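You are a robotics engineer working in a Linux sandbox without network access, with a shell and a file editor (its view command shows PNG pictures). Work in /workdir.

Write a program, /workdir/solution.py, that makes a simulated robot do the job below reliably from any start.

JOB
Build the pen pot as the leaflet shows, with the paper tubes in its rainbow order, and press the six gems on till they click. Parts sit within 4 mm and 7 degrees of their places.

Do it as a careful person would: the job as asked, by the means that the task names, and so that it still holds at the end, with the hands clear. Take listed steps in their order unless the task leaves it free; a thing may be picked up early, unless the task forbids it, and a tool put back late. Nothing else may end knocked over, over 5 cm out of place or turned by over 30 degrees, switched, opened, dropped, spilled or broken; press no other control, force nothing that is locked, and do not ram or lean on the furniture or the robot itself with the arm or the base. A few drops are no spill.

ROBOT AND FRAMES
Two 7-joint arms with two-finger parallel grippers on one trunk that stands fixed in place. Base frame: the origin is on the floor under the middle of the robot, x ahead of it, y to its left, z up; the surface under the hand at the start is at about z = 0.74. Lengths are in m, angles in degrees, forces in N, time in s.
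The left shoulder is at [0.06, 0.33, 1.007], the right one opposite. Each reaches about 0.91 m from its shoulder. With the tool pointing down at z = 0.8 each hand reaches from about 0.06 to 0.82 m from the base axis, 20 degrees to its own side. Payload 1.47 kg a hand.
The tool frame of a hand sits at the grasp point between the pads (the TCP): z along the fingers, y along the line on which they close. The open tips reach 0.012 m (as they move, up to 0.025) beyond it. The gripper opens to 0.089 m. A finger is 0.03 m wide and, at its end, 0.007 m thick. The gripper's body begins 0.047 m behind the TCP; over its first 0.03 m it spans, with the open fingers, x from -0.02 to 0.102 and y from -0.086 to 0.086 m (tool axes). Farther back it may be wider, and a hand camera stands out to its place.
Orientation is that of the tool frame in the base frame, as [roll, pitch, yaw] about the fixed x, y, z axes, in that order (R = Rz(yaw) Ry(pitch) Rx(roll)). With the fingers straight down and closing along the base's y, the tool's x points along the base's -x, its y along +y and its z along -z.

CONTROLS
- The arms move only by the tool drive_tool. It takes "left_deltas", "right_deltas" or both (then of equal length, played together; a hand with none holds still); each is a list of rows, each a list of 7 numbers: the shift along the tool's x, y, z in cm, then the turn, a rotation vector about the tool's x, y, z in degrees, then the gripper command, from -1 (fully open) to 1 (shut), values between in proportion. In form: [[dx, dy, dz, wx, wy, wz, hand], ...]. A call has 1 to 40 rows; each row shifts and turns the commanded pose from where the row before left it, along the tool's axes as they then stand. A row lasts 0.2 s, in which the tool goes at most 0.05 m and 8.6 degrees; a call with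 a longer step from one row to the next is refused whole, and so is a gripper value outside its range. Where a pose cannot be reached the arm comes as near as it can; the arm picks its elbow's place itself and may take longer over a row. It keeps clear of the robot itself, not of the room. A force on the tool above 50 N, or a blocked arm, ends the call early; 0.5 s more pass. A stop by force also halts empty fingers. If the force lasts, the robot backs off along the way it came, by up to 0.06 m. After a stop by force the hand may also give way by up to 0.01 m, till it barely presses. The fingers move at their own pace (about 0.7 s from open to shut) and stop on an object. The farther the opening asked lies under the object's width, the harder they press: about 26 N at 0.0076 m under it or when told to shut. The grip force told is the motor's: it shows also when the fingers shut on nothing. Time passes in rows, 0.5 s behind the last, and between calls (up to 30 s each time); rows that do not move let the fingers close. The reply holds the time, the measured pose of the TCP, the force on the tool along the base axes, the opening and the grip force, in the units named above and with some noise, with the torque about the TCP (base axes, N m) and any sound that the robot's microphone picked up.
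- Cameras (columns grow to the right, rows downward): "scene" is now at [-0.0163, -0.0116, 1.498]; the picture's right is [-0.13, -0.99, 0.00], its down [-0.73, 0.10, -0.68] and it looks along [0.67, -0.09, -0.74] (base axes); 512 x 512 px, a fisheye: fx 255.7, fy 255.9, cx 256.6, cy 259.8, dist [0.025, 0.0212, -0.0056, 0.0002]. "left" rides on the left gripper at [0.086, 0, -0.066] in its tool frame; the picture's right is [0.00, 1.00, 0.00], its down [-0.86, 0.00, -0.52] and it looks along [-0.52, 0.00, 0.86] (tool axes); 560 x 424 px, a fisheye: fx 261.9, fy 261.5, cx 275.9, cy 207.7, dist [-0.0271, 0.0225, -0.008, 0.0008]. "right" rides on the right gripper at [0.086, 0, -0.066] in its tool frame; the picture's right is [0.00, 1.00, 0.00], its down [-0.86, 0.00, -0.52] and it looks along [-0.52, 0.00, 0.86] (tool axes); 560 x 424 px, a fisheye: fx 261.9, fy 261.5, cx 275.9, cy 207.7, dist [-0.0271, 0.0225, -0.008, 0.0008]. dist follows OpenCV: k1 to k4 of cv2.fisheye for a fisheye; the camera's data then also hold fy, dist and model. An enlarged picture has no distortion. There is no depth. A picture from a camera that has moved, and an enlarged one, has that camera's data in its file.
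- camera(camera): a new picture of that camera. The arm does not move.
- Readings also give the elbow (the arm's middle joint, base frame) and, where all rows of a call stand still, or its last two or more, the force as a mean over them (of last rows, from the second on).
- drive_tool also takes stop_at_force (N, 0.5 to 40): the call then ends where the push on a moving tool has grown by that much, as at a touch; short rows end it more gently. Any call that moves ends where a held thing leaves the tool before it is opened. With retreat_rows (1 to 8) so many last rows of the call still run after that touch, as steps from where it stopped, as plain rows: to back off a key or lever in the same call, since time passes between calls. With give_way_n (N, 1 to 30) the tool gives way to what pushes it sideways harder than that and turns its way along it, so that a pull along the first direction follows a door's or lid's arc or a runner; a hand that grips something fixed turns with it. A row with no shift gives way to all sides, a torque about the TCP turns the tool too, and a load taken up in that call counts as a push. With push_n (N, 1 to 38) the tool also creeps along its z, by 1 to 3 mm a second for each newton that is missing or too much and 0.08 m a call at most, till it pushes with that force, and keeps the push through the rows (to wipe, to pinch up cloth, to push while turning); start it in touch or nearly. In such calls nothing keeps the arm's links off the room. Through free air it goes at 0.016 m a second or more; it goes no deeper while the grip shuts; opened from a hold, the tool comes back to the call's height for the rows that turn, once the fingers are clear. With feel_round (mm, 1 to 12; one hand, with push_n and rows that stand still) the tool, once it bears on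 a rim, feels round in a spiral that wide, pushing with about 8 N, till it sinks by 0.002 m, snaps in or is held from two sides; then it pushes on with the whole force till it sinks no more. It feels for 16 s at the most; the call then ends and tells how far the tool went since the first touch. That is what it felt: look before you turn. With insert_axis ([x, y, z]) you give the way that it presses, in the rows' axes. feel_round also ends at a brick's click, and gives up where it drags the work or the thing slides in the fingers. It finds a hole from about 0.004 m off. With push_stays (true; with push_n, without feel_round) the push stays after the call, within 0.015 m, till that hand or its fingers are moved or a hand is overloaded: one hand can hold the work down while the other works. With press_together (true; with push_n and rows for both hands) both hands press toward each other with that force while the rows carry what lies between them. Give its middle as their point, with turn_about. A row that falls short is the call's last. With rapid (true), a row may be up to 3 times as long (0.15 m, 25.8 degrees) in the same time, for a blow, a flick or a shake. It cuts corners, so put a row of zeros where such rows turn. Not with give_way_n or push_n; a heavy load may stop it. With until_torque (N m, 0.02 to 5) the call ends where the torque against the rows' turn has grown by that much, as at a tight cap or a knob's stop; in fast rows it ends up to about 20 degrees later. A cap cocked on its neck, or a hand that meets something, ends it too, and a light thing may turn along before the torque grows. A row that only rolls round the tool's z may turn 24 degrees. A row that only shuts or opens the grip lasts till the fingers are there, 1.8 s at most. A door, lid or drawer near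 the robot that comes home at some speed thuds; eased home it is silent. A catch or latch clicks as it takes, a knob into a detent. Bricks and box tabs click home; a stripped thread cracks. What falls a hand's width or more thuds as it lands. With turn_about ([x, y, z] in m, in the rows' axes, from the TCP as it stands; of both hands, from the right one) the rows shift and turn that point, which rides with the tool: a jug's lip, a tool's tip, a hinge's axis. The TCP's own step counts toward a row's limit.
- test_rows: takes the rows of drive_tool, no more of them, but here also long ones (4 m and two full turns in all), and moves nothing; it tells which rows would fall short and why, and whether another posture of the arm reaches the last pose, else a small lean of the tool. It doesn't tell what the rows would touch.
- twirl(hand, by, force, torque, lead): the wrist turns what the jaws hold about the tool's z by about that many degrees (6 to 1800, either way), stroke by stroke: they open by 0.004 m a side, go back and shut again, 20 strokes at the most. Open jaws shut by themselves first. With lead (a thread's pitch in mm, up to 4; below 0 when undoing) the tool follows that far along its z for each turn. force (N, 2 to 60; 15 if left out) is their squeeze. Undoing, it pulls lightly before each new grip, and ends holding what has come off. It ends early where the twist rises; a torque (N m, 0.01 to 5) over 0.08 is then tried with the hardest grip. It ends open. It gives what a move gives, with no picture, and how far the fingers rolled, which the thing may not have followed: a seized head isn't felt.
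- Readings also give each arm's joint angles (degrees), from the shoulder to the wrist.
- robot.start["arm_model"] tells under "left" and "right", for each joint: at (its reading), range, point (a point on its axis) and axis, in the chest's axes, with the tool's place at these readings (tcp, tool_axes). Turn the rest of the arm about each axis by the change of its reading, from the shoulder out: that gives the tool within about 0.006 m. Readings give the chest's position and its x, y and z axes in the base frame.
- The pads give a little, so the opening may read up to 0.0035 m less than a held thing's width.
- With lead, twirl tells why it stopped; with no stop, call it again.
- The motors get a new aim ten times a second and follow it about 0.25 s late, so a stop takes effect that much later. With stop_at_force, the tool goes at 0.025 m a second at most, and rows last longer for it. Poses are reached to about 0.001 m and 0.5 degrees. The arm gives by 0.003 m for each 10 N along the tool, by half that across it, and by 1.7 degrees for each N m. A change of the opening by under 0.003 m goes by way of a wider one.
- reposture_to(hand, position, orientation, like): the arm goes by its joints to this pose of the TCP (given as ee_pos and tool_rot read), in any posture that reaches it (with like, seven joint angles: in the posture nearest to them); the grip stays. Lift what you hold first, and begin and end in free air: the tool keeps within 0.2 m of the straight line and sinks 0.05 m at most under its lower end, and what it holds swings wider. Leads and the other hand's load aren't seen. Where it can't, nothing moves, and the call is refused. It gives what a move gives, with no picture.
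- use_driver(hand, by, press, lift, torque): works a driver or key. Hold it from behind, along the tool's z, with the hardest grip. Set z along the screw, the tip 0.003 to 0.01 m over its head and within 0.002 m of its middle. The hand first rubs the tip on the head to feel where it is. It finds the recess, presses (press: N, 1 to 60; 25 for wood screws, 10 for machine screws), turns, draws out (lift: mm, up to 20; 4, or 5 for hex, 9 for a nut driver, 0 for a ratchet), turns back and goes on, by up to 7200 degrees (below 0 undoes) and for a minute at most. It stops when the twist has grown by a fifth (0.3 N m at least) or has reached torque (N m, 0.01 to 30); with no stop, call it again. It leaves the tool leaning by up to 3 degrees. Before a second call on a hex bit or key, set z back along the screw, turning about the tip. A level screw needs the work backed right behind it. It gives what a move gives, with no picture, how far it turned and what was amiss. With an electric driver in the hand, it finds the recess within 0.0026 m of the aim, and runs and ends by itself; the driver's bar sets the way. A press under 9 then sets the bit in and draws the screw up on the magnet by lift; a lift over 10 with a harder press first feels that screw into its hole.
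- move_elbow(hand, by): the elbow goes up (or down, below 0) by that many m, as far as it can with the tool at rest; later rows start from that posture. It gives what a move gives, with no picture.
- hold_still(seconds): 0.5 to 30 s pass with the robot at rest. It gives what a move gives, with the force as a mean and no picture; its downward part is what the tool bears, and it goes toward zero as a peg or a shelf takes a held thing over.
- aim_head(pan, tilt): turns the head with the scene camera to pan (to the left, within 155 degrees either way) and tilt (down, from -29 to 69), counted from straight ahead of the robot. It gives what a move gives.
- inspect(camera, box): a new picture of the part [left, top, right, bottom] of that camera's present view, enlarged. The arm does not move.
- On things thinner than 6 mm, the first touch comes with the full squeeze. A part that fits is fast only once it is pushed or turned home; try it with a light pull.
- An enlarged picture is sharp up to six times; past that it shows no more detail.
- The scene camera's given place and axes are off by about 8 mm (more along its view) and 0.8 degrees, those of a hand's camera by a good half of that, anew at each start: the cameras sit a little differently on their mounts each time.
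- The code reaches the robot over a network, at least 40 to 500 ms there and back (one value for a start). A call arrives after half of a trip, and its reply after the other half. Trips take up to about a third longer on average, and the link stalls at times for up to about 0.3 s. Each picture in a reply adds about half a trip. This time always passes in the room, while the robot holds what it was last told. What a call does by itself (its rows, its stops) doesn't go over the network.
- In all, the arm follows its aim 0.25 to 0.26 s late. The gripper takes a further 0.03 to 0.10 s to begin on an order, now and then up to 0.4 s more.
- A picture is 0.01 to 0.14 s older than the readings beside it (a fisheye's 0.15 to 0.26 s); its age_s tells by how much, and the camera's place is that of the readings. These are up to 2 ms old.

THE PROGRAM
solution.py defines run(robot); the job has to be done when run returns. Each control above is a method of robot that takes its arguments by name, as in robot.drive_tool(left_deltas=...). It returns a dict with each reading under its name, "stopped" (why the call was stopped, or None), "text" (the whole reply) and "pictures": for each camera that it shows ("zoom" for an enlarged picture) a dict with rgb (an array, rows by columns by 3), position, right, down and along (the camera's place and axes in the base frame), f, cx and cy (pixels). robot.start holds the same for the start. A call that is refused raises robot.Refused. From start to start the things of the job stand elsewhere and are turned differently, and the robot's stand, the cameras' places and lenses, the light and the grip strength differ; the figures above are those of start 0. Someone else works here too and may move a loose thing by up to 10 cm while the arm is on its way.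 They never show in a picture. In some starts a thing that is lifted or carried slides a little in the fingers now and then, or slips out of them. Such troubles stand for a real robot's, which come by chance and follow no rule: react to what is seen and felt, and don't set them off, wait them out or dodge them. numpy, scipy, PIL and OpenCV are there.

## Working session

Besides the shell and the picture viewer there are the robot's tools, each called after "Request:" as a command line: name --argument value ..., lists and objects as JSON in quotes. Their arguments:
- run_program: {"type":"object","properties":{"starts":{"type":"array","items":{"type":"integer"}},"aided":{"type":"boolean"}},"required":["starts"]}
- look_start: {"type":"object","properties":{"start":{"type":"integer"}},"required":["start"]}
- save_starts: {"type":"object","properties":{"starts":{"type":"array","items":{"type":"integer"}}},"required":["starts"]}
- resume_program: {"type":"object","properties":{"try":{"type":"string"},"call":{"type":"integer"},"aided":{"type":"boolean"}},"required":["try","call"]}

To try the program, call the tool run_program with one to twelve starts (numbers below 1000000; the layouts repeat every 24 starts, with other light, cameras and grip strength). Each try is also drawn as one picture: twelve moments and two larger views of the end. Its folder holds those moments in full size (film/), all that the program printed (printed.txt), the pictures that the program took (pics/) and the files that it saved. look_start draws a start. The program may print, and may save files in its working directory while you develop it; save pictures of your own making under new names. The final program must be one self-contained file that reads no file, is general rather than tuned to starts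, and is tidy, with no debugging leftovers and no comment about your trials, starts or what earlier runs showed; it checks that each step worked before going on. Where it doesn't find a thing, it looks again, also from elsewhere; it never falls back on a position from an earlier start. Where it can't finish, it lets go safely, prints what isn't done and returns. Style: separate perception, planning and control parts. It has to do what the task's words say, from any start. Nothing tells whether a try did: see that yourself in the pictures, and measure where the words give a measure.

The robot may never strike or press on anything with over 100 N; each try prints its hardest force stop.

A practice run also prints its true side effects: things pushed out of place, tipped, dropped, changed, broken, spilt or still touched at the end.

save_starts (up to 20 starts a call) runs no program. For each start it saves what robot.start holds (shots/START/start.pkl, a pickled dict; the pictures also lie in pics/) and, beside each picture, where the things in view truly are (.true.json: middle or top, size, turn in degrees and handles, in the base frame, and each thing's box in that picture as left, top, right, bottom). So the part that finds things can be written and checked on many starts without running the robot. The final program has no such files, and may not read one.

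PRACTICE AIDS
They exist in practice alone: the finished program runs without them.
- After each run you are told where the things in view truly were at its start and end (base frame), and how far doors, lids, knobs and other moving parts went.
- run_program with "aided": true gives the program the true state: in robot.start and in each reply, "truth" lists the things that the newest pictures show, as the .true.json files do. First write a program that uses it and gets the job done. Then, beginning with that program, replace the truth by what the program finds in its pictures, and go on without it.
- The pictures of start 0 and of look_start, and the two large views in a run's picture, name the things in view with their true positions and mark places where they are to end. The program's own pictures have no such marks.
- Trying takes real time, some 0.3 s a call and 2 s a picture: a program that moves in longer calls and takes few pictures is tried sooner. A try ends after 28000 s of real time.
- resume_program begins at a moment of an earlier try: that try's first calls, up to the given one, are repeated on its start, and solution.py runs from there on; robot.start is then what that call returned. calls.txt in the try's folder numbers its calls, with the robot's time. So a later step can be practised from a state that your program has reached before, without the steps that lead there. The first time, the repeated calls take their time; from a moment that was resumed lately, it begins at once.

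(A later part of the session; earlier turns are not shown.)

```bash
cd /workdir && sed -n 360,710p src/b_perception.py
```

```text
    """Pixels of the beads round the base's rim, and the middle of their circle."""
    pixels = glints(view, 0.003, near)
    places = view.on_level(pixels, near[2] + BEAD_HEIGHT)
    trials = near + np.mgrid[-20:21, -20:21, :1].reshape(3, -1).T * 0.0015
    distances = apart(trials[:, None], places[None])
    radii = BEAD_CIRCLE * np.linspace(0.94, 1.06, 7)
    hits = np.abs(distances - radii[:, None, None]) < 0.0016
    radius, trial = np.unravel_index(hits.sum(axis=2).argmax(), hits.shape[:2])
    return pixels[hits[radius, trial]], trials[trial]


def peg_phase(view, base):
    """Direction of the pegs, within their spacing, from the pale dots they make on the black base."""
    angles = np.arange(360.0)
    tips = view.project(base + PEG_CIRCLE * toward(angles) + (PEG_HEIGHT - 0.002) * UP)
    return np.sum(sample(view.hsv[2], tips) * np.exp(12j * np.radians(angles)))


def calibrate(shots, mounts, base):
    """Fit the hand cameras' mounts and the base's pose to the beads.

    shots holds (side, view, bead pixels). Returns the mounts, the pose and the typical misfit.
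    """
    sides = sorted(mounts)
    spread = np.r_[np.tile([0.006] * 3 + [0.8] * 3, len(sides)), 0.02, 0.02, 0.005, 2.0]
    phase = np.degrees(np.angle(sum(peg_phase(view, find_beads(view, base)[1]) for _, view, _ in shots))) / 12

    def unpack(x):
        step = x * spread
        fitted = {side: mounts[side].nudged(step[6 * i:6 * i + 6]) for i, side in enumerate(sides)}
        return fitted, base + step[-4:-1], phase + step[-1]

    def misfit(x, by_angle=True):
        fitted, middle, angle = unpack(x)
        errors = []
        for side, view, pixels in shots:
            seen = View(None, view.tool @ fitted[side], view.focal, view.centre)
            places = seen.on_level(pixels, middle[2] + BEAD_HEIGHT) - middle
            errors.append(np.hypot(places[:, 0], places[:, 1]) - BEAD_CIRCLE)
            if by_angle:
                errors.append(BEAD_CIRCLE * np.radians(wrap(heading(places) - angle, 360 / BEAD_COUNT)))
        return np.concatenate(errors)

    x = np.zeros(len(spread))
    for noise in (0.01, 0.002, 0.0005):
        x = robust_fit(lambda x: misfit(x, False) / noise, x, (noise / 0.0005) ** 2 * 0.1)
    x = robust_fit(lambda x: misfit(x) / 0.0005, x, 0.1, 6)
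    fitted, middle, angle = unpack(x)
    return fitted, Pose(middle, turn(UP, angle)), np.median(np.abs(misfit(x)))


def measure_leaflet(view, leaflet):
    """The leaflet with its foot on the edge of the cream patch, where the view shows enough of that."""
    grid = leaflet.foot(np.moveaxis(np.mgrid[-0.015:0.015:0.0005, -0.2:0.2:0.004, :1], 0, -1)[:, :, 0])
    cream = cv2.blur(sample(view.share("cream"), view.project(grid)), (1, 5))
    steps = (cream[5:] - cream[:-5]) * view.shows(view.project(grid)).all(axis=0)
    edge = grid[steps.argmax(axis=0) + 2, np.arange(grid.shape[1])][steps.max(axis=0) > 0.6]
    if len(edge) < 15:
        return leaflet
    spread = np.array([0.005, 0, 0, 0, 0, 1])
    x = robust_fit(lambda x: leaflet.foot.nudged(x * spread).inverse()(edge)[:, 0] / 0.001, np.zeros(6), 0.2)
    return replace(leaflet, foot=leaflet.foot.nudged(x * spread))


def outline(view, part):
    """Points of the part, in its own frame, where the view should show an edge, and the edges' normals."""
    kind, pose = part.kind, part.pose
    eye = pose.inverse()(view.camera.p)
    off_axis = math.hypot(eye[0], eye[1]) + 1e-9
    outward = ring(1.0, 0, 60)
    profile = np.array([(kind.socket, 0), *kind.profile, (kind.bore, kind.height)])
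    faces = unit(np.diff(profile, axis=0)[:, ::-1] * (1, -1))
    facing = [(n[0] * (outward @ eye - r) + n[1] * (eye[2] - h)) / np.linalg.norm(eye - h * UP)
              for n, (r, h) in zip(faces, profile)]
    points, tangents = [], []
    for i, (r, h) in enumerate(profile):
        seen = np.max(facing[max(i - 1, 0):i + 1], axis=0) > (0.3 if r in (kind.bore, kind.socket) else 0.0)
        if r:
            points.append(r * outward[seen] + h * UP)
            tangents.append(np.cross(UP, outward[seen]))
    for n, (r0, h0), (r1, h1) in zip(faces[1:-1], profile[1:], profile[2:]):
        grazing = (r0 - n[1] / n[0] * (eye[2] - h0)) / off_axis
        for side in (-1, 1) if abs(grazing) < 0.9 else ():
            way = toward(heading(eye) + side * math.degrees(math.acos(grazing)))
            count = min(30, round(6 * (h1 - h0) / kind.radius)) + 2
            points.append(np.linspace(r0 * way + h0 * UP, r1 * way + h1 * UP, count)[1:-1])
            tangents.append(np.tile(unit((r1 - r0) * way + (h1 - h0) * UP), (count - 2, 1)))
    points, tangents = np.vstack(points), np.vstack(tangents)
    pixels = view.project(pose(points))
    normals = unit(view.project(pose(points + 1e-4 * tangents)) - pixels)[:, ::-1] * (1, -1)
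    return points[view.shows(pixels)], normals[view.shows(pixels)]


def edge_strength(view, kind, pixels, normals):
    step = sample(view.tones, pixels + 1.5 * normals, np.nan) - sample(view.tones, pixels - 1.5 * normals, np.nan)
    return np.nan_to_num(np.linalg.norm(step if kind is GEM else step[..., :3], axis=-1))


def nearest_edges(view, kind, pixels, normals, span):
    """For each point, the way along its normal to the clearest edge near it, and that edge's strength."""
    ways = np.arange(-math.ceil(span) - 1, math.ceil(span) + 1.1, 0.5)
    strength = edge_strength(view, kind, pixels[:, None] + ways[:, None] * normals[:, None], normals[:, None])
    crest = (strength[:, 1:-1] >= strength[:, :-2]) & (strength[:, 1:-1] > strength[:, 2:])
    best = (np.sqrt(strength[:, 1:-1]) * crest * np.exp(-0.5 * (ways[1:-1] / span) ** 2)).argmax(axis=1)
    rows = np.arange(len(best))
    before, here, after = (strength[rows, best + k] for k in range(3))
    fine = np.clip(0.5 * (before - after) / (before - 2 * here + after - 1e-9), -1, 1)
    return ways[best + 1] + 0.5 * fine, here * crest[rows, best]


def edge_support(view, part):
    """The share of the part's outline along which the picture has an edge."""
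    points, normals = outline(view, part)
    if len(points) < 20:
        return 0.0
    tolerance = 0.7 + 0.0003 * view.scale(part.middle)
    ways, strength = nearest_edges(view, part.kind, view.project(part.pose(points)), normals, 2 * tolerance)
    return float(np.mean(ramp(strength, 0.3, 0.3) * (np.abs(ways) < tolerance)))


def shift_onto_edges(view, part, steps):
    """The part after that one of the shifts which lays its outline on the most edges."""
    points, normals = outline(view, part)
    if len(points) < 20:
        return part
    pixels = view.project(part.pose(points) + steps[:, None])
    scores = np.sqrt(np.minimum(edge_strength(view, part.kind, pixels, normals), 2)).mean(axis=1)
    return part.at(part.pose.shifted(steps[scores.argmax()]))


def stud_glints(view, collar):
    return glints(view, 0.005, collar.top) if collar.kind is COLLAR else np.zeros((0, 2))


def stud_votes(view, collar, dots):
    """How many of the collar's studs lie on the dots, less the two that must show at least if its top is in view."""
    if collar.kind is not COLLAR or unit(view.camera.p - collar.top) @ collar.pose.axis < 0.15:
        return 0.0
    misses = apart(view.project(collar.pose(STUD_GLINTS))[:, None], dots).min(axis=1, initial=1000)
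    return np.exp(-(misses / (0.003 * view.scale(collar.top))) ** 2).sum() - 2


def turned_to_studs(views, collar):
    """The collar turned about its axis until its studs lie on those in the pictures."""
    dots = [stud_glints(view, collar) for view in views]
    trials = [collar.at(collar.pose @ Pose(R=turn(UP, angle))) for angle in sorted(range(-30, 30), key=abs)]
    return max(trials, key=lambda trial: sum(stud_votes(view, trial, its) for view, its in zip(views, dots)))


def match_outline(view, part, dots, span):
    """Pair the part's outline with the edges within about span of it, and its studs with the dots near them.

    Returns a function that gives the misfits of a pose, and how far each of them is to be trusted.
    """
    points, normals = outline(view, part)
    if len(points) < 20:
        return lambda pose: np.zeros(1), np.zeros(1)
    pixels, scale = view.project(part.pose(points)), view.scale(part.middle)
    ways, strength = nearest_edges(view, part.kind, pixels, normals, 1 + span * scale)
    edges = pixels + ways[:, None] * normals
    studs, pairs = np.nonzero(apart(view.project(part.pose(STUD_GLINTS))[:, None], dots) < 0.003 * scale)

    def misfit(pose):
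        return np.r_[dot(view.project(pose(points)) - edges, normals)[:, 0],
                     (view.project(pose(STUD_GLINTS[studs])) - dots[pairs]).ravel()] / (0.5 + 0.2 * span * scale)

    return misfit, np.r_[0.2 * ramp(strength, 0.3, 0.4), np.ones(2 * len(studs))]


def fit_outline(views, part, play, axes=np.eye(3), pivot=None, prior=None):
    """Fit the part's pose to the pictures. It may leave the prior by about play: three shifts, three turns."""
    prior = prior or part.pose
    pivot = prior((0, 0, part.kind.height / 2)) if pivot is None else pivot
    play = np.maximum(play, 1e-6)
    spin = part.pose.R @ prior.R.T
    x = np.r_[(part.pose.p - pivot - spin @ (prior.p - pivot)) @ axes, turn_between(np.eye(3), spin) @ axes] / play
    dots = [stud_glints(view, part) for view in views]
    for span in (0.0012, 0.0009, 0.0006, 0.0004, 0.0004):
        misfits, trust = zip(*(match_outline(view, part, its_dots, span) for view, its_dots in zip(views, dots)))
        x = robust_fit(lambda x: np.concatenate([misfit(prior.nudged(x * play, axes, pivot)) for misfit in misfits]),
                       x, np.concatenate(trust), 2)
        part = part.at(prior.nudged(x * play, axes, pivot))
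    return replace(part, score=np.mean([edge_support(view, part) for view in views]))


def measure_at(view, guess, play, span=0.004):
    """The part that lies within about span of the guess, seen from above."""
    count = round(span / 0.0004)
    part = shift_onto_edges(view, guess, np.mgrid[-count:count + 1, -count:count + 1, :1].reshape(3, -1).T * 0.0004)
    return fit_outline([view], turned_to_studs([view], part), play)


def shows_colour(view, part):
    """Whether the part's top has its colour in the picture."""
    kind = part.kind
    face = ring((kind.radius + kind.bore) / 2, kind.height, 24)
    return sample(view.share(part.colour), view.project(part.pose(face))).mean() > 0.25


def patch_expected(view, part):
    """The pixels at which the part would show its colour. A gem is a pink stone on a metal cup with a hole."""
    if part.kind is not GEM:
        return view.mask(part.hull)
    pink = view.mask(part.pose(GEM_STONE))
    if part.pose.inverse()(view.camera.p)[2] < GEM_CUP[-1, 2]:
        mouth, bottom = map(view.mask, part.pose(GEM_SOCKET))
        pink = pink & (1 - view.mask(part.pose(GEM_CUP))) | mouth & bottom
    return pink


def patch_seen(view, part, margin=0.004):
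    """The pixels near the part that have its colour."""
    coloured = view.redness > 0.36 if part.kind is GEM else view.share(part.colour) > 0.5
    return coloured & view.mask(part.surroundings(margin))


def overlap(view, part, patch):
    expected = patch_expected(view, part)
    return np.count_nonzero(expected & patch) / max(np.count_nonzero(expected | patch), 1)


def centroid(patch):
    moments = cv2.moments(patch, True)
    return np.array([moments["m10"], moments["m01"]]) / moments["m00"] if moments["m00"] else None


def onto_patches(views, patches, part):
    """The part shifted until the colour that it would show is centred on the patches, and rated by the overlap.

    One view cannot tell how high it lies; then it keeps its level.
    """
    targets = [centroid(patch) for patch in patches]
    for _ in range(2):
        weights, pull = np.diag([1e-6, 1e-6, 1e-3]), np.zeros(3)
        for view, target in zip(views, targets):
            expected, ray = centroid(patch_expected(view, part)), unit(part.middle - view.camera.p)
            if expected is not None and target is not None:
                across = np.eye(3) - np.outer(ray, ray)
                weights = weights + across
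                pull += across @ view.camera.R[:, :2] @ (target - expected) / view.scale(part.middle)
        part = part.at(part.pose.shifted(np.linalg.solve(weights, pull)))
    return replace(part, score=np.mean([overlap(view, part, patch) for view, patch in zip(views, patches)]))


def main_patch(view, like):
    """The larger patches of the part's colour, as far round it as it would reach if it had fallen over."""
    patch = patch_seen(view, like, 0.8 * (like.kind.radius + like.kind.height)).astype(np.uint8)
    _, labels, stats, _ = cv2.connectedComponentsWithStats(patch)
    areas = stats[1:, cv2.CC_STAT_AREA]
    return patch & np.isin(labels, 1 + np.flatnonzero(areas > areas.max(initial=0) / 4))


def measure_fallen(views, like):
    """The part that lies near this one in any attitude, from views from several sides; None if there is none."""
    kind, parts, patches = like.kind, [like], [main_patch(view, like) for view in views]
    for margin, spread in ((0.015, 0), (0.006, 0.1), (0.003, 0.04)):
        axes = [(part, unit(part.pose(way) - part.pose.p)) for part in parts for way in (UP, *ring(spread, 1, 8))]
        trials = [part_about(kind, like.colour, part.middle, axis)
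                  for part, axis in (axes if spread else product(parts, ALL_WAYS))]
        parts = sorted((onto_patches(views, patches, trial) for trial in trials), key=lambda part: -part.score)[:4]
        patches = [patch_seen(view, parts[0], margin) for view in views]
    if kind in (LINER, COLLAR):  # only the edges tell the chamfered end, and only the studs the top
        parts = parts[:2] + [onto_patches(views, patches, part.end_for_end()) for part in parts[:2]]
    fits = [fit_outline(views, turned_to_studs(views, part), [0.003] * 3 + [5] * 3) for part in parts]
    part = max(fits, key=lambda fit: fit.score + sum(stud_votes(v, fit, stud_glints(v, fit)) for v in views) / 20)
    if part.score < 0.5 or parts[0].score < 0.35:
        return None
    return part.end_for_end() if kind is TUBE and part.pose.tilt > 90 else part


def on_floor(camera, part, level):
    """The part moved along the line of sight until it rests on this level."""
    ray = part.middle - camera.p
    return part.at(part.pose.shifted(ray * (level - part.lowest) / ray[2]))


def measure_standing(view, guess, level):
    """The guess made exact and set on the level; but a collar may lie on top of something."""
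    rise, lean, spin = (0.006, 5, 10) if guess.kind is COLLAR else (0, 2, 0)
    if guess.kind is GEM:
        guess = onto_patches([view], [patch_seen(view, guess)], guess)
    part = measure_at(view, guess, [0.01, 0.01, rise, lean, lean, spin], 0.0012 if guess.kind is GEM else 0.004)
    if part.lowest > level + 0.006:
        return part
    part = on_floor(view.camera, part, level)
    if part.kind is not TUBE and part.pose.tilt < 2.5:
        part, lean = part.at(Pose(part.pose.p, tipped_to(part.pose.axis).T @ part.pose.R)), 0
        part = part.at(part.pose.shifted((level - part.lowest) * UP))
    return fit_outline([view], part, [0.01, 0.01, 0.001 * (lean > 2), lean, lean, spin])


def right_way_up(view, part):
    """Whether a liner shows its mouth, a dark hollow within a brighter rim, and a collar its studs."""
    if part.kind is LINER:
        hollow, rim = (sample(view.hsv[2], view.project(part.pose(ring(r, LINER.height)))) for r in (0.014, 0.0198))
        return np.percentile(hollow, 30) < 0.52 * np.median(rim)
    return stud_votes(view, part, stud_glints(view, part)) >= 0


def borne_out(view, part):
    """Whether the picture leaves no doubt that the part stands just so."""
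    if part.kind is GEM and overlap(view, part, patch_seen(view, part)) < 0.8:
        return False
    return part.score > (0.55 if part.kind is COLLAR else 0.6) and right_way_up(view, part)


def sight(view, like, ground):
    """The part of this kind and colour that stands about where it was thought to be, or None.

    ground gives the height on which things rest at points; near a step in it, both levels are tried.
    """
    find, parts = find_standing if like.kind in (TUBE, LINER) else find_parts, []
    for level in np.unique(ground(like.middle + ring(0.02))):
        near = [guess for guess in find(view, like.kind, like.colour, level)
                if guess.score > 0.1 and apart(guess.middle, like.middle) < 0.025]
        if near:
            guess = min(near, key=lambda guess: apart(guess.middle, like.middle) / 0.1 - guess.score)
            part = measure_standing(view, guess, level)
            if level in ground(part.pose.p + ring(0.004)) and borne_out(view, part):
                parts.append(part)
    return max(parts, key=lambda part: part.score, default=None)


def measure_held(view, part, pivot):
    """A part between the fingers. It is taken to sit as before, unless the picture speaks clearly against that.

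    It may have slid up or down, or turned about the pivot between the pads. A shift along the line of sight
    would hardly show, so none is looked for.
    """
    axes = view.tool.R
    level = np.column_stack([np.cross(axes[:, 1], -UP), axes[:, 1], -UP])
    spin = 2 if part.kind is COLLAR else 0.3
    firm = fit_outline([view], part, [0.0007, 0.0005, 0.0003, spin, max(spin, 0.7), spin], axes, pivot)
    doubt = 0.14 if part.kind is GEM else 0.06  # a gem's circles lie so close that a wrong fit finds edges too
    if firm.score > 1 - 1.5 * doubt:
        return firm
    sinking = np.arange(-0.012, 0.006, 0.0005)[:, None] * UP
    trials = [shift_onto_edges(view, part.at(part.pose.nudged(np.r_[0, 0, 0, 0, angle, 0], axes, pivot)), sinking)
              for angle in np.linspace(-1, 1, 13) * (30 if part.kind is GEM else 12)]
    sunk = fit_outline([view], trials[6], [0.0005, 0.0005, 0.005, spin, 2, spin], level, pivot, part.pose)
    trials.sort(key=lambda trial: -edge_support(view, trial))
    turned = max((fit_outline([view], trial, [0.0005, 0.0005, 0.005, spin, 10, spin], level, pivot, part.pose)
                  for trial in trials[:3]), key=lambda trial: trial.score)
    return max((firm, 0), (sunk, doubt / 2), (turned, doubt), key=lambda way: way[0].score - way[1])[0]
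```

```bash
cd /workdir && sed -n 1,310p src/c_planning.py
```

```text
# ======================================================================================================
# Planning
# ======================================================================================================

# ----------------------------------------- What is known so far ---------------------------------------

class Bench:
    """The work: where the base and the leaflet stand, what is built and what still lies about."""

    def __init__(self, base, leaflet):
        self.base, self.leaflet = base, leaflet
        self.built = {}  # by step
        self.loose, self.pegs = [], []
        self.blanks = []  # guesses that a close look did not bear out
        self.hemmed_in = []  # parts that no hand could get at
        self.tried = []  # moves that were begun since a part was last built in

    @property
    def mat(self):
        return self.base.p[2]

    @property
    def steps_left(self):
        return [step for step in range(len(STEPS)) if step not in self.built]

    @property
    def steps_due(self):
        """The steps that may be done now. The tubes may go on in any order, and so may the gems."""
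        return [step for step in self.steps_left if STEPS[step][0] is STEPS[self.steps_left[0]][0]]

    @property
    def ceiling(self):
        """Hands and loads travel above this height."""
        return 0.02 + max([self.mat + RING_HEIGHT] + [part.top[2] for part in self.built.values()])

    @property
    def pot(self):
        """Points round what is built, with a margin."""
        parts = [part.surroundings(0.005) for part in self.built.values()]
        return np.vstack([self.base(BASE_DISC), self.base(BASE_SHELL), *parts])

    def floor(self, points, margin=0.0):
        """The height of the table, the mat or the base under each point."""
        local = self.base.inverse()(points)[..., :2]
        on_mat = np.all((local > MAT_BOUNDS[0] - margin) & (local < MAT_BOUNDS[1] + margin), axis=-1)
        return self.mat - MAT_THICKNESS * ~on_mat + BASE_HEIGHT * (apart(points, self.base.p) < BASE_RADIUS + margin)

    @property
    def roof(self):
        """The height at which the next part comes to rest if it falls on the pot."""
        tops = [part.top[2] for part in self.built.values() if part.kind is not STEPS[self.steps_left[0]][0]]
        return max(tops, default=self.mat + BASE_HEIGHT)

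    def ground(self, points):
        """The height at which that part comes to rest at each point."""
        return np.where(apart(points, self.base.p) < COLLAR.radius, self.roof, self.floor(points))

    def off_wall(self, points):
        return points[..., 1] - self.base.p[1] - WALL

    def bears(self, part):
        """Whether the part can lie so without reaching into the floor."""
        return (part.hull[:, 2] - self.floor(part.hull, -0.004)).min() > -0.004

    def crowds_pot(self, part):
        return apart(part.hull, self.base.p).min() < BASE_RADIUS + 0.015

    def seated(self, step):
        """The part of this step where it belongs."""
        kind, colour = STEPS[step]
        if kind is TUBE:
            seat = self.base @ Pose(PEG_CIRCLE * toward(FIRST_PEG + 30 * step) + BASE_HEIGHT * UP)
        elif kind is LINER:
            seat = self.base @ Pose(BASE_HEIGHT * UP)
        elif kind is COLLAR:
            seat = self.base @ Pose(COLLAR_SEAT * UP, turn(UP, FIRST_PEG))
        else:
            seat = Pose(self.built[COLLAR_STEP].pose(STUDS[step - COLLAR_STEP - 1]))
        return Part(kind, colour, seat)

    def before_gems(self):
        """The bench as it will be with the pot built up to the collar and the tubes' store empty."""
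        bench = Bench(self.base, self.leaflet)
        bench.built = {step: self.seated(step) for step in range(COLLAR_STEP + 1)}
        bench.loose = self.known(GEM, "pink")
        bench.pegs = self.pegs + [Part(STORE_PEG, "", part.pose) for part in self.loose if part.kind is TUBE]
        return bench

    def obstacles(self, without=None):
        """Points on the mat's rim and on everything that stands on the mat or the table."""
        parts = [part for part in (*self.built.values(), *self.loose, *self.pegs) if part is not without]
        trim = [part.pose(COLLAR_TRIM) for part in parts if part.kind is COLLAR]
        return np.vstack([self.base(BASE_SHELL), self.base(MAT_RIM), *trim] + [p.pose(p.kind.shell) for p in parts])

    def free_spots(self, part, radius):
        """Places on the mat before the base with more than this much room round them, the roomiest first."""
        spots = self.base([(x, y, 0) for x in (-0.12, -0.08) for y in np.arange(-0.3, 0.31, 0.05)])
        room = apart(spots[:, None], self.obstacles(part)).min(axis=1)
        worth = np.minimum(room, 0.07) - 0.05 * apart(spots, self.base.p) - 0.02 * apart(spots, part.middle)
        return spots[best_of(np.where(room > radius + 0.005, worth + 1, 0), spots, 0, 0.08, 4)]

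    def known(self, kind, colour):
        return [part for part in self.loose if (part.kind, part.colour) == (kind, colour)]

    def revise(self, old, new=None):
        self.loose = [part for part in self.loose if part is not old] + [new] * (new is not None)

    def notice(self, view, screens=()):
        """Bring the list of loose parts up to date with a picture. Screens are things that block the view."""
        if view.tool:
            self.leaflet = measure_leaflet(view, self.leaflet)
        view, loose = view.without([self.pot, self.leaflet.corners, *screens]), []
        for (kind, colour), count in Counter(STEPS[step] for step in self.steps_left).items():
            unseen = [part for part in self.known(kind, colour) if not view.has_in_sight(part, self.loose)]
            settled = unseen + [part for part in self.blanks if (part.kind, part.colour) == (kind, colour)]
            found = find_parts(view, kind, colour, self.mat)
            found = [on_floor(view.camera, part, self.floor(part.middle)) for part in found]
            found = [part for part in found if self.within_bounds(part) and not explained(view, part, settled, 0.01)]
            loose += sorted(unseen + found, key=lambda part: -part.score)[:count]
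        self.loose = loose

    def notice_on_pot(self, view, like):
        """Add a missing part of this kind and colour, if the picture shows one on the pot or against it."""
        kind, colour = like.kind, like.colour
        if len(self.known(kind, colour)) < sum(STEPS[step] == (kind, colour) for step in self.steps_left):
            found = find_parts(self.singling_out(view, like), kind, colour, self.roof)
            reach = COLLAR.radius if kind is GEM else BASE_RADIUS + kind.height / 2 + kind.radius
            self.loose += [part for part in found if part.score > 0.1 and apart(part.middle, self.base.p) < reach][:1]

    def singling_out(self, view, part):
        """The view without the pixels of other parts, which may hide this one or be taken for it."""
        loose = [other for other in self.loose if other.colour != part.colour or other.score > 0.7]
        others = [other for other in (*self.built.values(), *loose) if other is not part]
        screens = [other.hull for other in others if other.kind is COLLAR and other.lowest > part.middle[2]]
        screens += [self.base(BASE_DISC)] * (part.kind is COLLAR)
        return view.without(screens, [other for other in others if other.kind is not COLLAR])

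    def within_bounds(self, part):
        x, y, _ = self.base.inverse()(part.middle)
        return -0.25 < x < 0.3 and abs(y) < 0.6 and self.leaflet.clearance(part.middle) > -0.01


# ------------------------------------------- Hands and arms -------------------------------------------

SHOULDERS = {"left": np.array([0.06, 0.33, 1.007]), "right": np.array([0.06, -0.33, 1.007])}
INWARD = {"left": -1, "right": 1}
UPPER_ARM, FOREARM, WRIST_OFFSET, HAND_LENGTH = 0.298, 0.351, 0.076, 0.247
LONGEST_STRETCH = 0.635
FINGER = 0.015  # half its width
ARM_ROOM = 0.16  # kept between the wrist and the wall; the elbow needs it too
WIDE_OPEN = 0.089


def attitude(bearing, lean):
    """Fingers down, with the camera's side toward the bearing and the tips leaning that way."""
    return turn(UP, bearing) @ turn(LEFT, -lean) * (1, -1, -1)


def twist_of(side, tool):
    """How far the hand's bearing is from the direction in which the arm reaches out. It can turn farther inward."""
    middle = 30 * INWARD[side]
    return middle + wrap(heading(tool.R[:, 1]) + 90 - heading(tool.p - SHOULDERS[side]) - middle)


def tip_reach(opening):
    """How far the fingertips stand out beyond the TCP."""
    return float(np.interp(opening, [0.025, 0.043, 0.06, 0.075, WIDE_OPEN], [0.0252, 0.0238, 0.0212, 0.0175, 0.0125]))


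@lru_cache
def hand_boxes(opening):
    """The hand as boxes in the tool frame, each by its limits in x, y and z: fingertips first, wrist last."""
    tip, gap = tip_reach(opening), opening / 2
    finger = [(0.007, -0.013, 0), (0.016, -0.040, -0.013), (0.030, -0.055, -0.040)]
    boxes = [[(-FINGER, FINGER), sorted((side * gap, side * (gap + thick))), (tip + back, tip + front)]
             for thick, back, front in finger for side in (-1, 1)]
    knuckles = max(gap + 0.046, 0.057)
    return np.array(boxes + [
        [(-0.027, 0.027), (-knuckles, knuckles), (-0.080, tip - 0.052)],
        [(-0.060, 0.043), (-0.056, 0.056), (-0.140, -0.073)],
        [(0.060, 0.111), (-0.019, 0.019), (-0.100, -0.049)],
        [(-0.048, 0.048), (-0.053, 0.053), (-0.290, -0.140)]])


@lru_cache
def hand_corners(opening):
    return np.array([list(product(*box)) for box in hand_boxes(opening)])


def wrist_of(side, tool):
    joint = tool.p - HAND_LENGTH * tool.axis
    outward = joint - SHOULDERS[side]
    return joint - WRIST_OFFSET * unit(outward - (outward @ tool.axis) * tool.axis)


def stretch_of(side, tool):
    return np.linalg.norm(wrist_of(side, tool) - SHOULDERS[side])


def excess(value, limit, scale):
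    return (max(value - limit, 0) / scale) ** 2


def bend_of(side, tool):
    """The angle between forearm and hand. Where it passes through zero, the wrist turns over."""
    reach = wrist_of(side, tool) - SHOULDERS[side]
    stretch = np.linalg.norm(reach)
    at_wrist = math.acos(min((FOREARM ** 2 + stretch ** 2 - UPPER_ARM ** 2) / (2 * FOREARM * stretch), 1))
    return angle_between(reach, tool.axis) - math.degrees(at_wrist) - 13


def strain(side, tool):
    """How awkward this pose is for the arm; it climbs steeply toward the limits and is infinite beyond them."""
    wrist = wrist_of(side, tool)
    reach = wrist - SHOULDERS[side]
    stretch, twist = np.linalg.norm(reach), INWARD[side] * twist_of(side, tool)
    overtwist = max(-twist - 120, twist + 70 * max(tool.R[2, 0], 0) - 180)
    if not 0.24 < stretch < LONGEST_STRETCH + 0.008 or overtwist > 12 or wrist[0] < 0.2:
        return math.inf
    bend, across = bend_of(side, tool), INWARD[side] * heading(reach)
    if bend < 5:
        return math.inf
    return (excess(stretch, 0.58, 0.04) + excess(stretch, LONGEST_STRETCH - 0.005, 0.002)
            + excess(-stretch, -0.34, 0.06) + excess(-bend, -30, 7) + excess(across, 46, 4)
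            + (twist / 100) ** 2 + excess(overtwist, 0, 3) + excess(180 - tool.tilt, 50, 12))


def gap_between(boxes, points):
    squares = sum(np.maximum(np.maximum(low[:, None] - values, values - high[:, None]), 0) ** 2
                  for values, (low, high) in zip(points.T, boxes.transpose(1, 2, 0)))
    return math.sqrt(squares.min(initial=1))


def clearance(bench, side, tool, opening, points):
    """The gap between the hand and the nearest of the points, the leaflet and the floor."""
    corners = tool(hand_corners(opening))
    over_floor = corners[..., 2] - bench.floor(corners, 0.002)
    if over_floor.min() < 0.001:
        return 0.0
    near, wrist = points[:, 2] > corners[..., 2].min() - 0.0015, wrist_of(side, tool)
    return min(gap_between(hand_boxes(opening), tool.inverse()(points[near])), over_floor[6:].min(),
               bench.leaflet.clearance(corners).min() - 0.001, wrist[2] - bench.mat - 0.07,
               np.linalg.norm(points[near] - wrist, axis=1).min(initial=1) - 0.07,
               bench.off_wall(corners).min() - 0.01, bench.off_wall(wrist) - ARM_ROOM + 0.01)


def lowest_of(tool, opening):
    return tool(hand_corners(opening))[..., 2].min()


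def cruising(bench, tool, opening, load=None):
    """The pose raised, where need be, until the hand and its load are above everything on the table."""
    lowest = lowest_of(tool, opening)
    if load:
        lowest = min(lowest, load.at(tool @ load.pose).lowest)
    return tool.shifted(max(bench.ceiling - lowest, 0) * UP)


def way_up(bench, tool, opening, load=None):
    """Poses that lead from this one to cruising height; from under the collar's rim they first lead outward."""
    way, lowest = [tool], lowest_of(tool, opening) - bench.mat
    while (COLLAR_STEP in bench.built and lowest < COLLAR_SEAT and len(way) < 8
           and gap_between(hand_boxes(opening), way[-1].inverse()(bench.base(UNDER_COLLAR))) < 0.007):
        low = lowest_of(way[-1], opening) < bench.mat + 0.03
        way.append(way[-1].shifted(0.016 * UP if low else 0.012 * toward(heading(tool.p - bench.base.p))))
    return way[1:] + [cruising(bench, way[-1], opening, load)]


def taken_by_top(part):
    return part.stands or part.kind is COLLAR


def hovering(tool, opening, part):
    """The pose drawn back, upward or along the part, until the fingertips are a little short of it."""
    way = part.pose.axis if taken_by_top(part) else UP
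    return tool.shifted(((part.hull @ way).max() + 0.022 - (tool(hand_corners(opening)[:2]) @ way).min()) * way)


def drawn_in(bench, side, tool, opening):
    """The pose brought off the wall, and back toward the shoulder until it is within reach and clear of the leaflet."""
    lacking = ARM_ROOM - bench.off_wall(wrist_of(side, tool)), 0.02 - bench.off_wall(tool(hand_corners(opening))).min()
    tool = tool.shifted(max(*lacking, 0) * LEFT)
    back = 0.005 * toward(heading(SHOULDERS[side] - tool.p))
    for _ in range(60):
        if (stretch_of(side, tool) < LONGEST_STRETCH
                and bench.leaflet.clearance(tool(hand_corners(opening))).min() > 0.008):
            break
        tool = tool.shifted(back)
    return tool


def eased(side, tool):
    """The pose with the hand brought toward the vertical until the wrist is in no danger of turning over."""
    while bend_of(side, tool) < 20 and tool.tilt < 175:
        tool = Pose(tool.p, turn(unit(np.cross(UP, tool.axis)), 3) @ tool.R)
    return tool


def bypass(bench, start, end):
    """The corners of a way that leads round the pot and not across it: what falls in is hard to get out."""
    share = np.clip((bench.base.p - start)[:2] @ (end - start)[:2] / (apart(start, end) ** 2 + 1e-9), 0, 1)
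    nearest = start + share * (end - start)
    miss = 0.09 - apart(nearest, bench.base.p)
    return [start, *[nearest + miss * toward(heading(nearest - bench.base.p))] * bool(0 < share < 1 and miss > 0), end]


def crossing(bench, side, start, end, opening, load):
    """Poses that lead from one pose to another over everything, without winding up the wrist."""
    bearings = [twist_of(side, pose) + heading(pose.p - SHOULDERS[side]) for pose in (start, end)]
```

```bash
cd /workdir && sed -n 310,600p src/c_planning.py
```

```text
    bearings = [twist_of(side, pose) + heading(pose.p - SHOULDERS[side]) for pose in (start, end)]
    first, last = (turn(UP, -bearing) @ pose.R for bearing, pose in zip(bearings, (start, end)))
    leaning = turn_between(first, last)
    angle = math.hypot(bearings[1] - bearings[0], np.linalg.norm(leaning))
    corners = np.array(bypass(bench, start.p, end.p) if load and load.kind in (TUBE, GEM) else (start.p, end.p))
    marks = np.r_[0, np.cumsum(np.linalg.norm(np.diff(corners, axis=0), axis=1) + 1e-9)]
    count = math.ceil(max(marks[-1] / 0.04, angle / 7.5))
    poses = [Pose([np.interp(s * marks[-1], marks, values) for values in corners.T],
                  turn(UP, np.interp(s, (0, 1), bearings)) @ first @ turn(leaning, s))
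             for s in np.arange(1, count) / count]
    return [drawn_in(bench, side, cruising(bench, eased(side, pose), opening, load), opening) for pose in poses] + [end]


def viewpoint(bench, side, mount, target, twist=0, lean=25, drop=0.0):
    """A pose of the open hand from which its camera sees the target; as far below the ceiling as is safe."""
    points = bench.obstacles()
    for slant, depth in product(range(lean, -16, -5), np.linspace(drop, 0, 1 + round(drop / 0.02))):
        R = attitude(heading(target - SHOULDERS[side]) + twist, slant)
        tool = cruising(bench, Pose(target, R), WIDE_OPEN).shifted(-depth * UP)
        camera = tool @ mount
        aimed_at = camera.p + camera.axis * (target[2] - camera.p[2]) / camera.axis[2]
        tool = drawn_in(bench, side, tool.shifted(target - aimed_at), WIDE_OPEN)
        if bend_of(side, tool) > 22 and (not depth or clearance(bench, side, tool, WIDE_OPEN, points) > 0.025):
            break
    return tool


def vantage_points(bench, side, mount, part):
    """Up to three poses, well apart, from which the hand's camera has a clear view of the part."""
    points, chosen = bench.obstacles(part) - part.middle, []
    for twist, lean in ((-70, 0), (70, 0), (0, 25), (0, -10), (-100, 25), (100, 25), (-70, 45), (70, 45)):
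        tool = viewpoint(bench, side, mount, part.middle, twist, lean, 0.08)
        ray = unit((tool @ mount).p - part.middle)
        in_the_way = np.linalg.norm(points - np.maximum(dot(points, ray), 0.04) * ray, axis=1).min() < 0.015
        if not in_the_way and strain(side, tool) < 20 and all(angle_between(ray, other) > 20 for _, other in chosen):
            chosen.append((tool, ray))
    return sorted([tool for tool, _ in chosen[:3]], key=lambda tool: twist_of(side, tool))


def nearer_side(point):
    return "left" if point[1] > 0 else "right"


# ----------------------------------------------- Grips ------------------------------------------------

@dataclass(frozen=True)
class Hold:
    """How a kind of part is held."""
    level: float  # the height on the standing part from which the pads bear downward
    depth: float  # how far the fingers reach below that level
    width: float  # the opening when it is held
    wide: float  # the opening to take it
    loose: float  # the opening to let go of it
    askew: float  # how far its axis may point along the line on which the fingers close, as a cosine
    aside: float = 0.0  # from the TCP to the part's axis, along that line


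HOLDS = {
    TUBE: Hold(TUBE.height, 0.012, 0.014, 0.034, 0.022, 0.83),
    LINER: Hold(LINER.height, 0.013, 0.0425, 0.064, 0.056, 0.5),
    COLLAR: Hold(COLLAR.height, 0.0135, 0.0335, 0.046, 0.046, 0, 0.0264),  # by its wall, one finger in the bore
    GEM: Hold(0.009, 0.007, 0.014, 0.028, 0.020, 2),
}
SLIDE = 0.0165  # tubes and the liner slide the last bit by themselves: the fingers do not fit into the ring
AWKWARD = 14  # a move that costs more is better made in two
RESTING_TILTS = {  # the stages by which a fallen part is righted, the last first; a gem falls the rest of each
    TUBE: ((0, 180), (90,)), LINER: ((0,), (90,)), COLLAR: ((0,),), GEM: ((0, 15, 30), (75, 90, 100), (130,)),
}


@dataclass
class Move:
    side: str
    pick: Pose
    opening: float
    goals: list
    cost: float

    def resembles(self, side, pick):
        return side == self.side and apart(pick.p, self.pick.p) < 0.03 and np.trace(pick.R.T @ self.pick.R) > 2.8


def pad_point(lean, depth, centred, opening):
    """The point between the pads that lies this far above their lowest corner, well inside their edges."""
    sin, cos = abs(math.sin(math.radians(lean))), math.cos(math.radians(lean))
    slope = max(sin / cos, 1e-6)
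    if centred:
        along = (min(2 * FINGER * cos, depth / slope) - depth * slope) / 2
    else:
        along = np.clip(0.3 * depth / slope, 0.003, FINGER * cos)
    x = along * cos + depth * sin - FINGER
    return np.array([x if lean >= 0 else -x, 0, tip_reach(opening) - depth * cos + along * sin])


def squared_up(part):
    """The part in a frame that suits the planner: quite upright, or with a level y axis where it lies."""
    if part.kind is COLLAR:
        return part
    if not part.stands:
        return part.at(Pose(part.pose.p, turn(UP, heading(part.pose.axis)) @ turn(LEFT, part.pose.tilt)))
    held = np.array([0, 0, HOLDS[part.kind].level])
    R = tipped_to(part.pose.axis) if part.pose.tilt > 4 else np.eye(3)
    return part.at(Pose(part.pose(held) - R @ held, R))


def standing_picks(part):
    """Poses in which a hand may take the part by its top, each with a measure of how little it is liked.

    The collar's bore has twelve sides. A finger that does not square up with them may wedge in it.
    """
    kind, hold = part.kind, HOLDS[part.kind]
    frame, held = part.pose.R if kind is COLLAR else tipped_to(part.pose.axis), part.pose((0, 0, hold.level))
    for bearing, lean, aside in product(range(-180, 180, 15), range(-24, 49, 6), {hold.aside, -hold.aside}):
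        depth = min(hold.depth, 0.007 + abs(lean) / 3000) if kind is COLLAR else hold.depth
        R = frame @ attitude(bearing, lean)
        pad = pad_point(lean, depth, kind is COLLAR, hold.width) + aside * LEFT
        yield Pose(held - R @ pad, R), ((lean - 8) / 20) ** 2 + 4 * (kind is COLLAR and bearing % 30 != 0)
        if kind is not COLLAR and lean % 12 == 0:  # off the pads' middle, where the part stands close to something
            for x, share in product((-0.011, -0.006, 0.006, 0.011), (1, 0.6)):
                yield Pose(held - R @ (x, 0, tip_reach(hold.width) - share * depth), R), 6 / share + (lean / 20) ** 2


def fallen_picks(part):
    """The same for a part that lies. It is best taken squarely across its axis, with much of it between the pads.

    Taken askew, it swings round as the fingers close. A gem may also be taken by its ends.
    """
    kind, hold = part.kind, HOLDS[part.kind]
    tip, spine = tip_reach(hold.width), part.pose(np.linspace((0, 0, 0), (0, 0, hold.level), 60))
    shell, palm = part.pose(kind.shell), hand_boxes(hold.width)[6:]
    if kind is GEM:
        places, enough = list(product([0.005], np.linspace(-0.012, 0.012, 7), (0.003, 0.005, 0.008))), 0.008
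    else:
        places, enough = list(product(np.linspace(0.007, 0.088, 5), (-0.011, 0, 0.011), (0.004, 0.01))), 0.01
    for R in (attitude(*angles) for angles in product(range(0, 360, 10), range(-30, 55, 6))):
        askew = abs(R[:, 1] @ part.pose.axis)
        dislike = R[2, 0] ** 2 + min((askew / 0.14) ** 2, 8 + (1 - askew ** 2) / 0.02 if kind is GEM else math.inf)
        for level, x, inset in places if askew < hold.askew else ():
            pick = Pose(part.pose((0, 0, level)) - R @ (x, 0, tip - inset), R)
            across, _, along = pick.inverse()(spine).T
            covered = hold.level * np.mean(ramp(np.minimum(FINGER - np.abs(across), tip - along), 0.002, 0.003))
            if covered > enough / 3 and gap_between(palm, pick.inverse()(shell)) > 0.003:
                yield pick, dislike + excess(-covered, -enough, enough / 4)


def alike(before, after):
    """Whether a grip that was planned for the one will do for the other."""
    turned = wrap(heading(before.pose.R[:, 0]) - heading(after.pose.R[:, 0]), 30) if after.kind is COLLAR else 0
    return (apart(before.middle, after.middle) < 0.005 and abs(turned) < 4
            and angle_between(before.pose.axis, after.pose.axis) < 5)


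def following(pick, before, after):
    """The pick pose for a part that proves to stand a little differently."""
    held = (0, 0, HOLDS[after.kind].level)
    hinge = np.cross(before.pose.axis, after.pose.axis)
    swing = turn(unit(hinge), angle_between(before.pose.axis, after.pose.axis))
    return Pose(after.pose(held) + swing @ (pick.p - before.pose(held)), swing @ pick.R)


def pinched(kind, grip):
    """The point on the axis of a held part, in the part's frame, that lies between the pads."""
    return np.clip((0.02 * UP - grip.p) @ grip.axis, 0, kind.height) * UP


def gripped(tool, part):
    """The part's pose in the tool's frame once the fingers have drawn it into their middle and squared it."""
    grip = tool.inverse() @ squared_up(part).pose
    lengthwise = LEFT if part.kind is GEM and abs(grip.axis[1]) > 0.76 else 1 - LEFT
    point, axis = pinched(part.kind, grip), unit(grip.axis * lengthwise)
    side = unit(np.cross(axis, grip.R[:, 0]) if part.kind is COLLAR else (grip.R[:, 1] + 1e-9) * (1 - lengthwise))
    R = np.column_stack([np.cross(side, axis), side, axis])
    held = grip(point)
    held[1] = math.copysign(HOLDS[part.kind].aside, held[1])
    return Pose(held - R @ point, R)


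def release_poses(bench, step):
    """Where the part of this step is let go, at all turns at which it looks the same."""
    part = bench.seated(step)
    pose = part.pose.shifted(SLIDE * (part.kind in (TUBE, LINER)) * UP)
    return [pose @ Pose(R=turn(UP, angle)) for angle in range(0, 360, 60 if part.kind is COLLAR else 15)]


def resting_poses(bench, part):
    """Sets of poses on free spots of the mat, the best first: upright, or lying so that the next grip can right it."""
    kind, judge = part.kind, Judge(bench, part.kind, part)

    def handy(pose):
        R = attitude(heading(pose.axis) + 180, 45)
        pick = Pose(part.at(pose).middle + 0.003 * UP - R @ pad_point(45, 0.005, True, HOLDS[kind].width), R)
        return min(judge.cost(side, pick, HOLDS[kind].wide, pick.inverse() @ pose) for side in SHOULDERS) < 5

    for tilts in ((0,),) if part.stands else RESTING_TILTS[kind]:
        poses = []
        spots = bench.free_spots(part, kind.height / 2 if tilts[0] else kind.radius + 0.01)
        for spot, tilt, angle in product(spots, tilts, range(0, 360, 15)):
            R = turn(UP, angle) @ turn(LEFT, tilt)
            pose = Pose(spot + rest_height(kind, R[:, 2]) * UP - R[:, 2] * kind.height / 2, R)
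            if not tilts[0] or handy(pose):
                poses.append(pose)
        yield poses


class Judge:
    """Rates poses of a hand that takes a part or puts it down."""

    def __init__(self, bench, kind, without):
        self.bench, self.kind, self.points, self.costs = bench, kind, bench.obstacles(without), {}

    def cost(self, side, tool, opening, grip):
        key = side, opening, *np.round(tool.p, 4), *np.round(tool.R[:, :2].ravel(), 3)
        if key not in self.costs:
            cost = strain(side, tool)
            if cost < math.inf:
                cost = max(cost, strain(side, cruising(self.bench, tool, opening, Part(self.kind, "", grip))))
            if cost < math.inf:
                gap = clearance(self.bench, side, tool, opening, self.points)
                for pose in way_up(self.bench, tool, opening)[:-1] if gap > 0.001 else ():
                    gap = min(gap, clearance(self.bench, side, pose, opening, self.points))
                cost += excess(-gap, -0.012, 0.004) + excess(-gap, -0.003, 0.0005) if gap > 0.001 else math.inf
            self.costs[key] = cost
        return self.costs[key]

    def best_goal(self, side, tool, grip, goals, limit=math.inf):
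        """The cost and the goal, or None, to which a hand that is at tool can best bring its load.

        Where the fingertips would meet the mat before the load does, the load has to fall the rest.
        """
        opening, ungrip, best = HOLDS[self.kind].loose, grip.inverse(), None
        for goal in goals:
            place = goal @ ungrip
            drop = max(self.bench.mat + 0.0015 - place(hand_corners(opening)[0])[:, 2].min(), 0)
            cost = (drop / 0.002) ** 2 + (1 - place.R[:, 1] @ tool.R[:, 1]) / 2
            if cost < limit and place.axis[2] < 0.1:
                cost += self.cost(side, place.shifted(drop * UP), opening, grip)
                if cost < limit:
                    limit, best = cost, goal
        return limit, best


class Planner:
    """Finds moves for one part, from the present poses of the hands. Grips that were tried in vain come last."""

    def __init__(self, bench, part, hands):
        self.bench, self.part, self.judge, self.picks = bench, part, Judge(bench, part.kind, part), []
        picks, least = (standing_picks if taken_by_top(part) else fallen_picks)(squared_up(part)), math.inf
        for (pick, dislike), (side, tool) in product(sorted(picks, key=lambda pick: pick[1]), hands.items()):
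            if dislike > least + (5 if part.stands else AWKWARD):
                break
            cost, opening = self.best_opening(side, pick)
            if cost < math.inf:
                way = apart(pick.p, tool.p) / 0.5 + np.linalg.norm(turn_between(tool.R, pick.R)) / 100
                tried = sum(move.resembles(side, pick) for move in bench.tried)
                self.picks.append(Move(side, pick, opening, [], cost + dislike + way + 3 * tried))
                least = min(least, self.picks[-1].cost)
        self.picks.sort(key=lambda move: move.cost)

    def best_opening(self, side, pick):
        """The cost of a pick and the opening to come down with. A long part that lies askew needs a wider one."""
        hold, grip = HOLDS[self.part.kind], pick.inverse() @ self.part.pose
        if self.judge.cost(side, pick, hold.width, grip) == math.inf:
            return math.inf, None
        more = 0.036 * math.tan(math.asin(abs(grip.axis[1]))) * (self.part.kind in (TUBE, LINER)) - 0.003
        openings = [min(round(opening + max(more, 0), 3), WIDE_OPEN) for opening in (hold.wide, hold.loose)]
        return min((self.judge.cost(side, pick, opening, grip) + tight, opening)
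                   for opening, tight in zip(openings, (0, 5)))

    def move_to(self, goals, limit=AWKWARD):
        """The easiest way to take the part to one of the goals with one grip; None if all cost more than the limit."""
        best = None
        for move in self.picks:
            if move.cost > limit - 0.3:
                break
            grip = gripped(move.pick, self.part)
            cost, goal = self.judge.best_goal(move.side, move.pick, grip, goals, limit - move.cost)
            if goal:
                best = replace(move, goals=goals, cost=move.cost + cost)
                limit = best.cost
        return best

    def next_move(self, goals):
        """A move to one of the goals or, where one grip won't do, to a pose on the way there; None without room."""
        move = self.part.stands and self.move_to(goals)
        if move or not self.picks:
            return move or None
        stages = list(resting_poses(self.bench, self.part))
        ways = (self.move_to(poses, self.picks[0].cost + more) for more in (10, 40) for poses in stages)
        return next(filter(None, ways), None)
```

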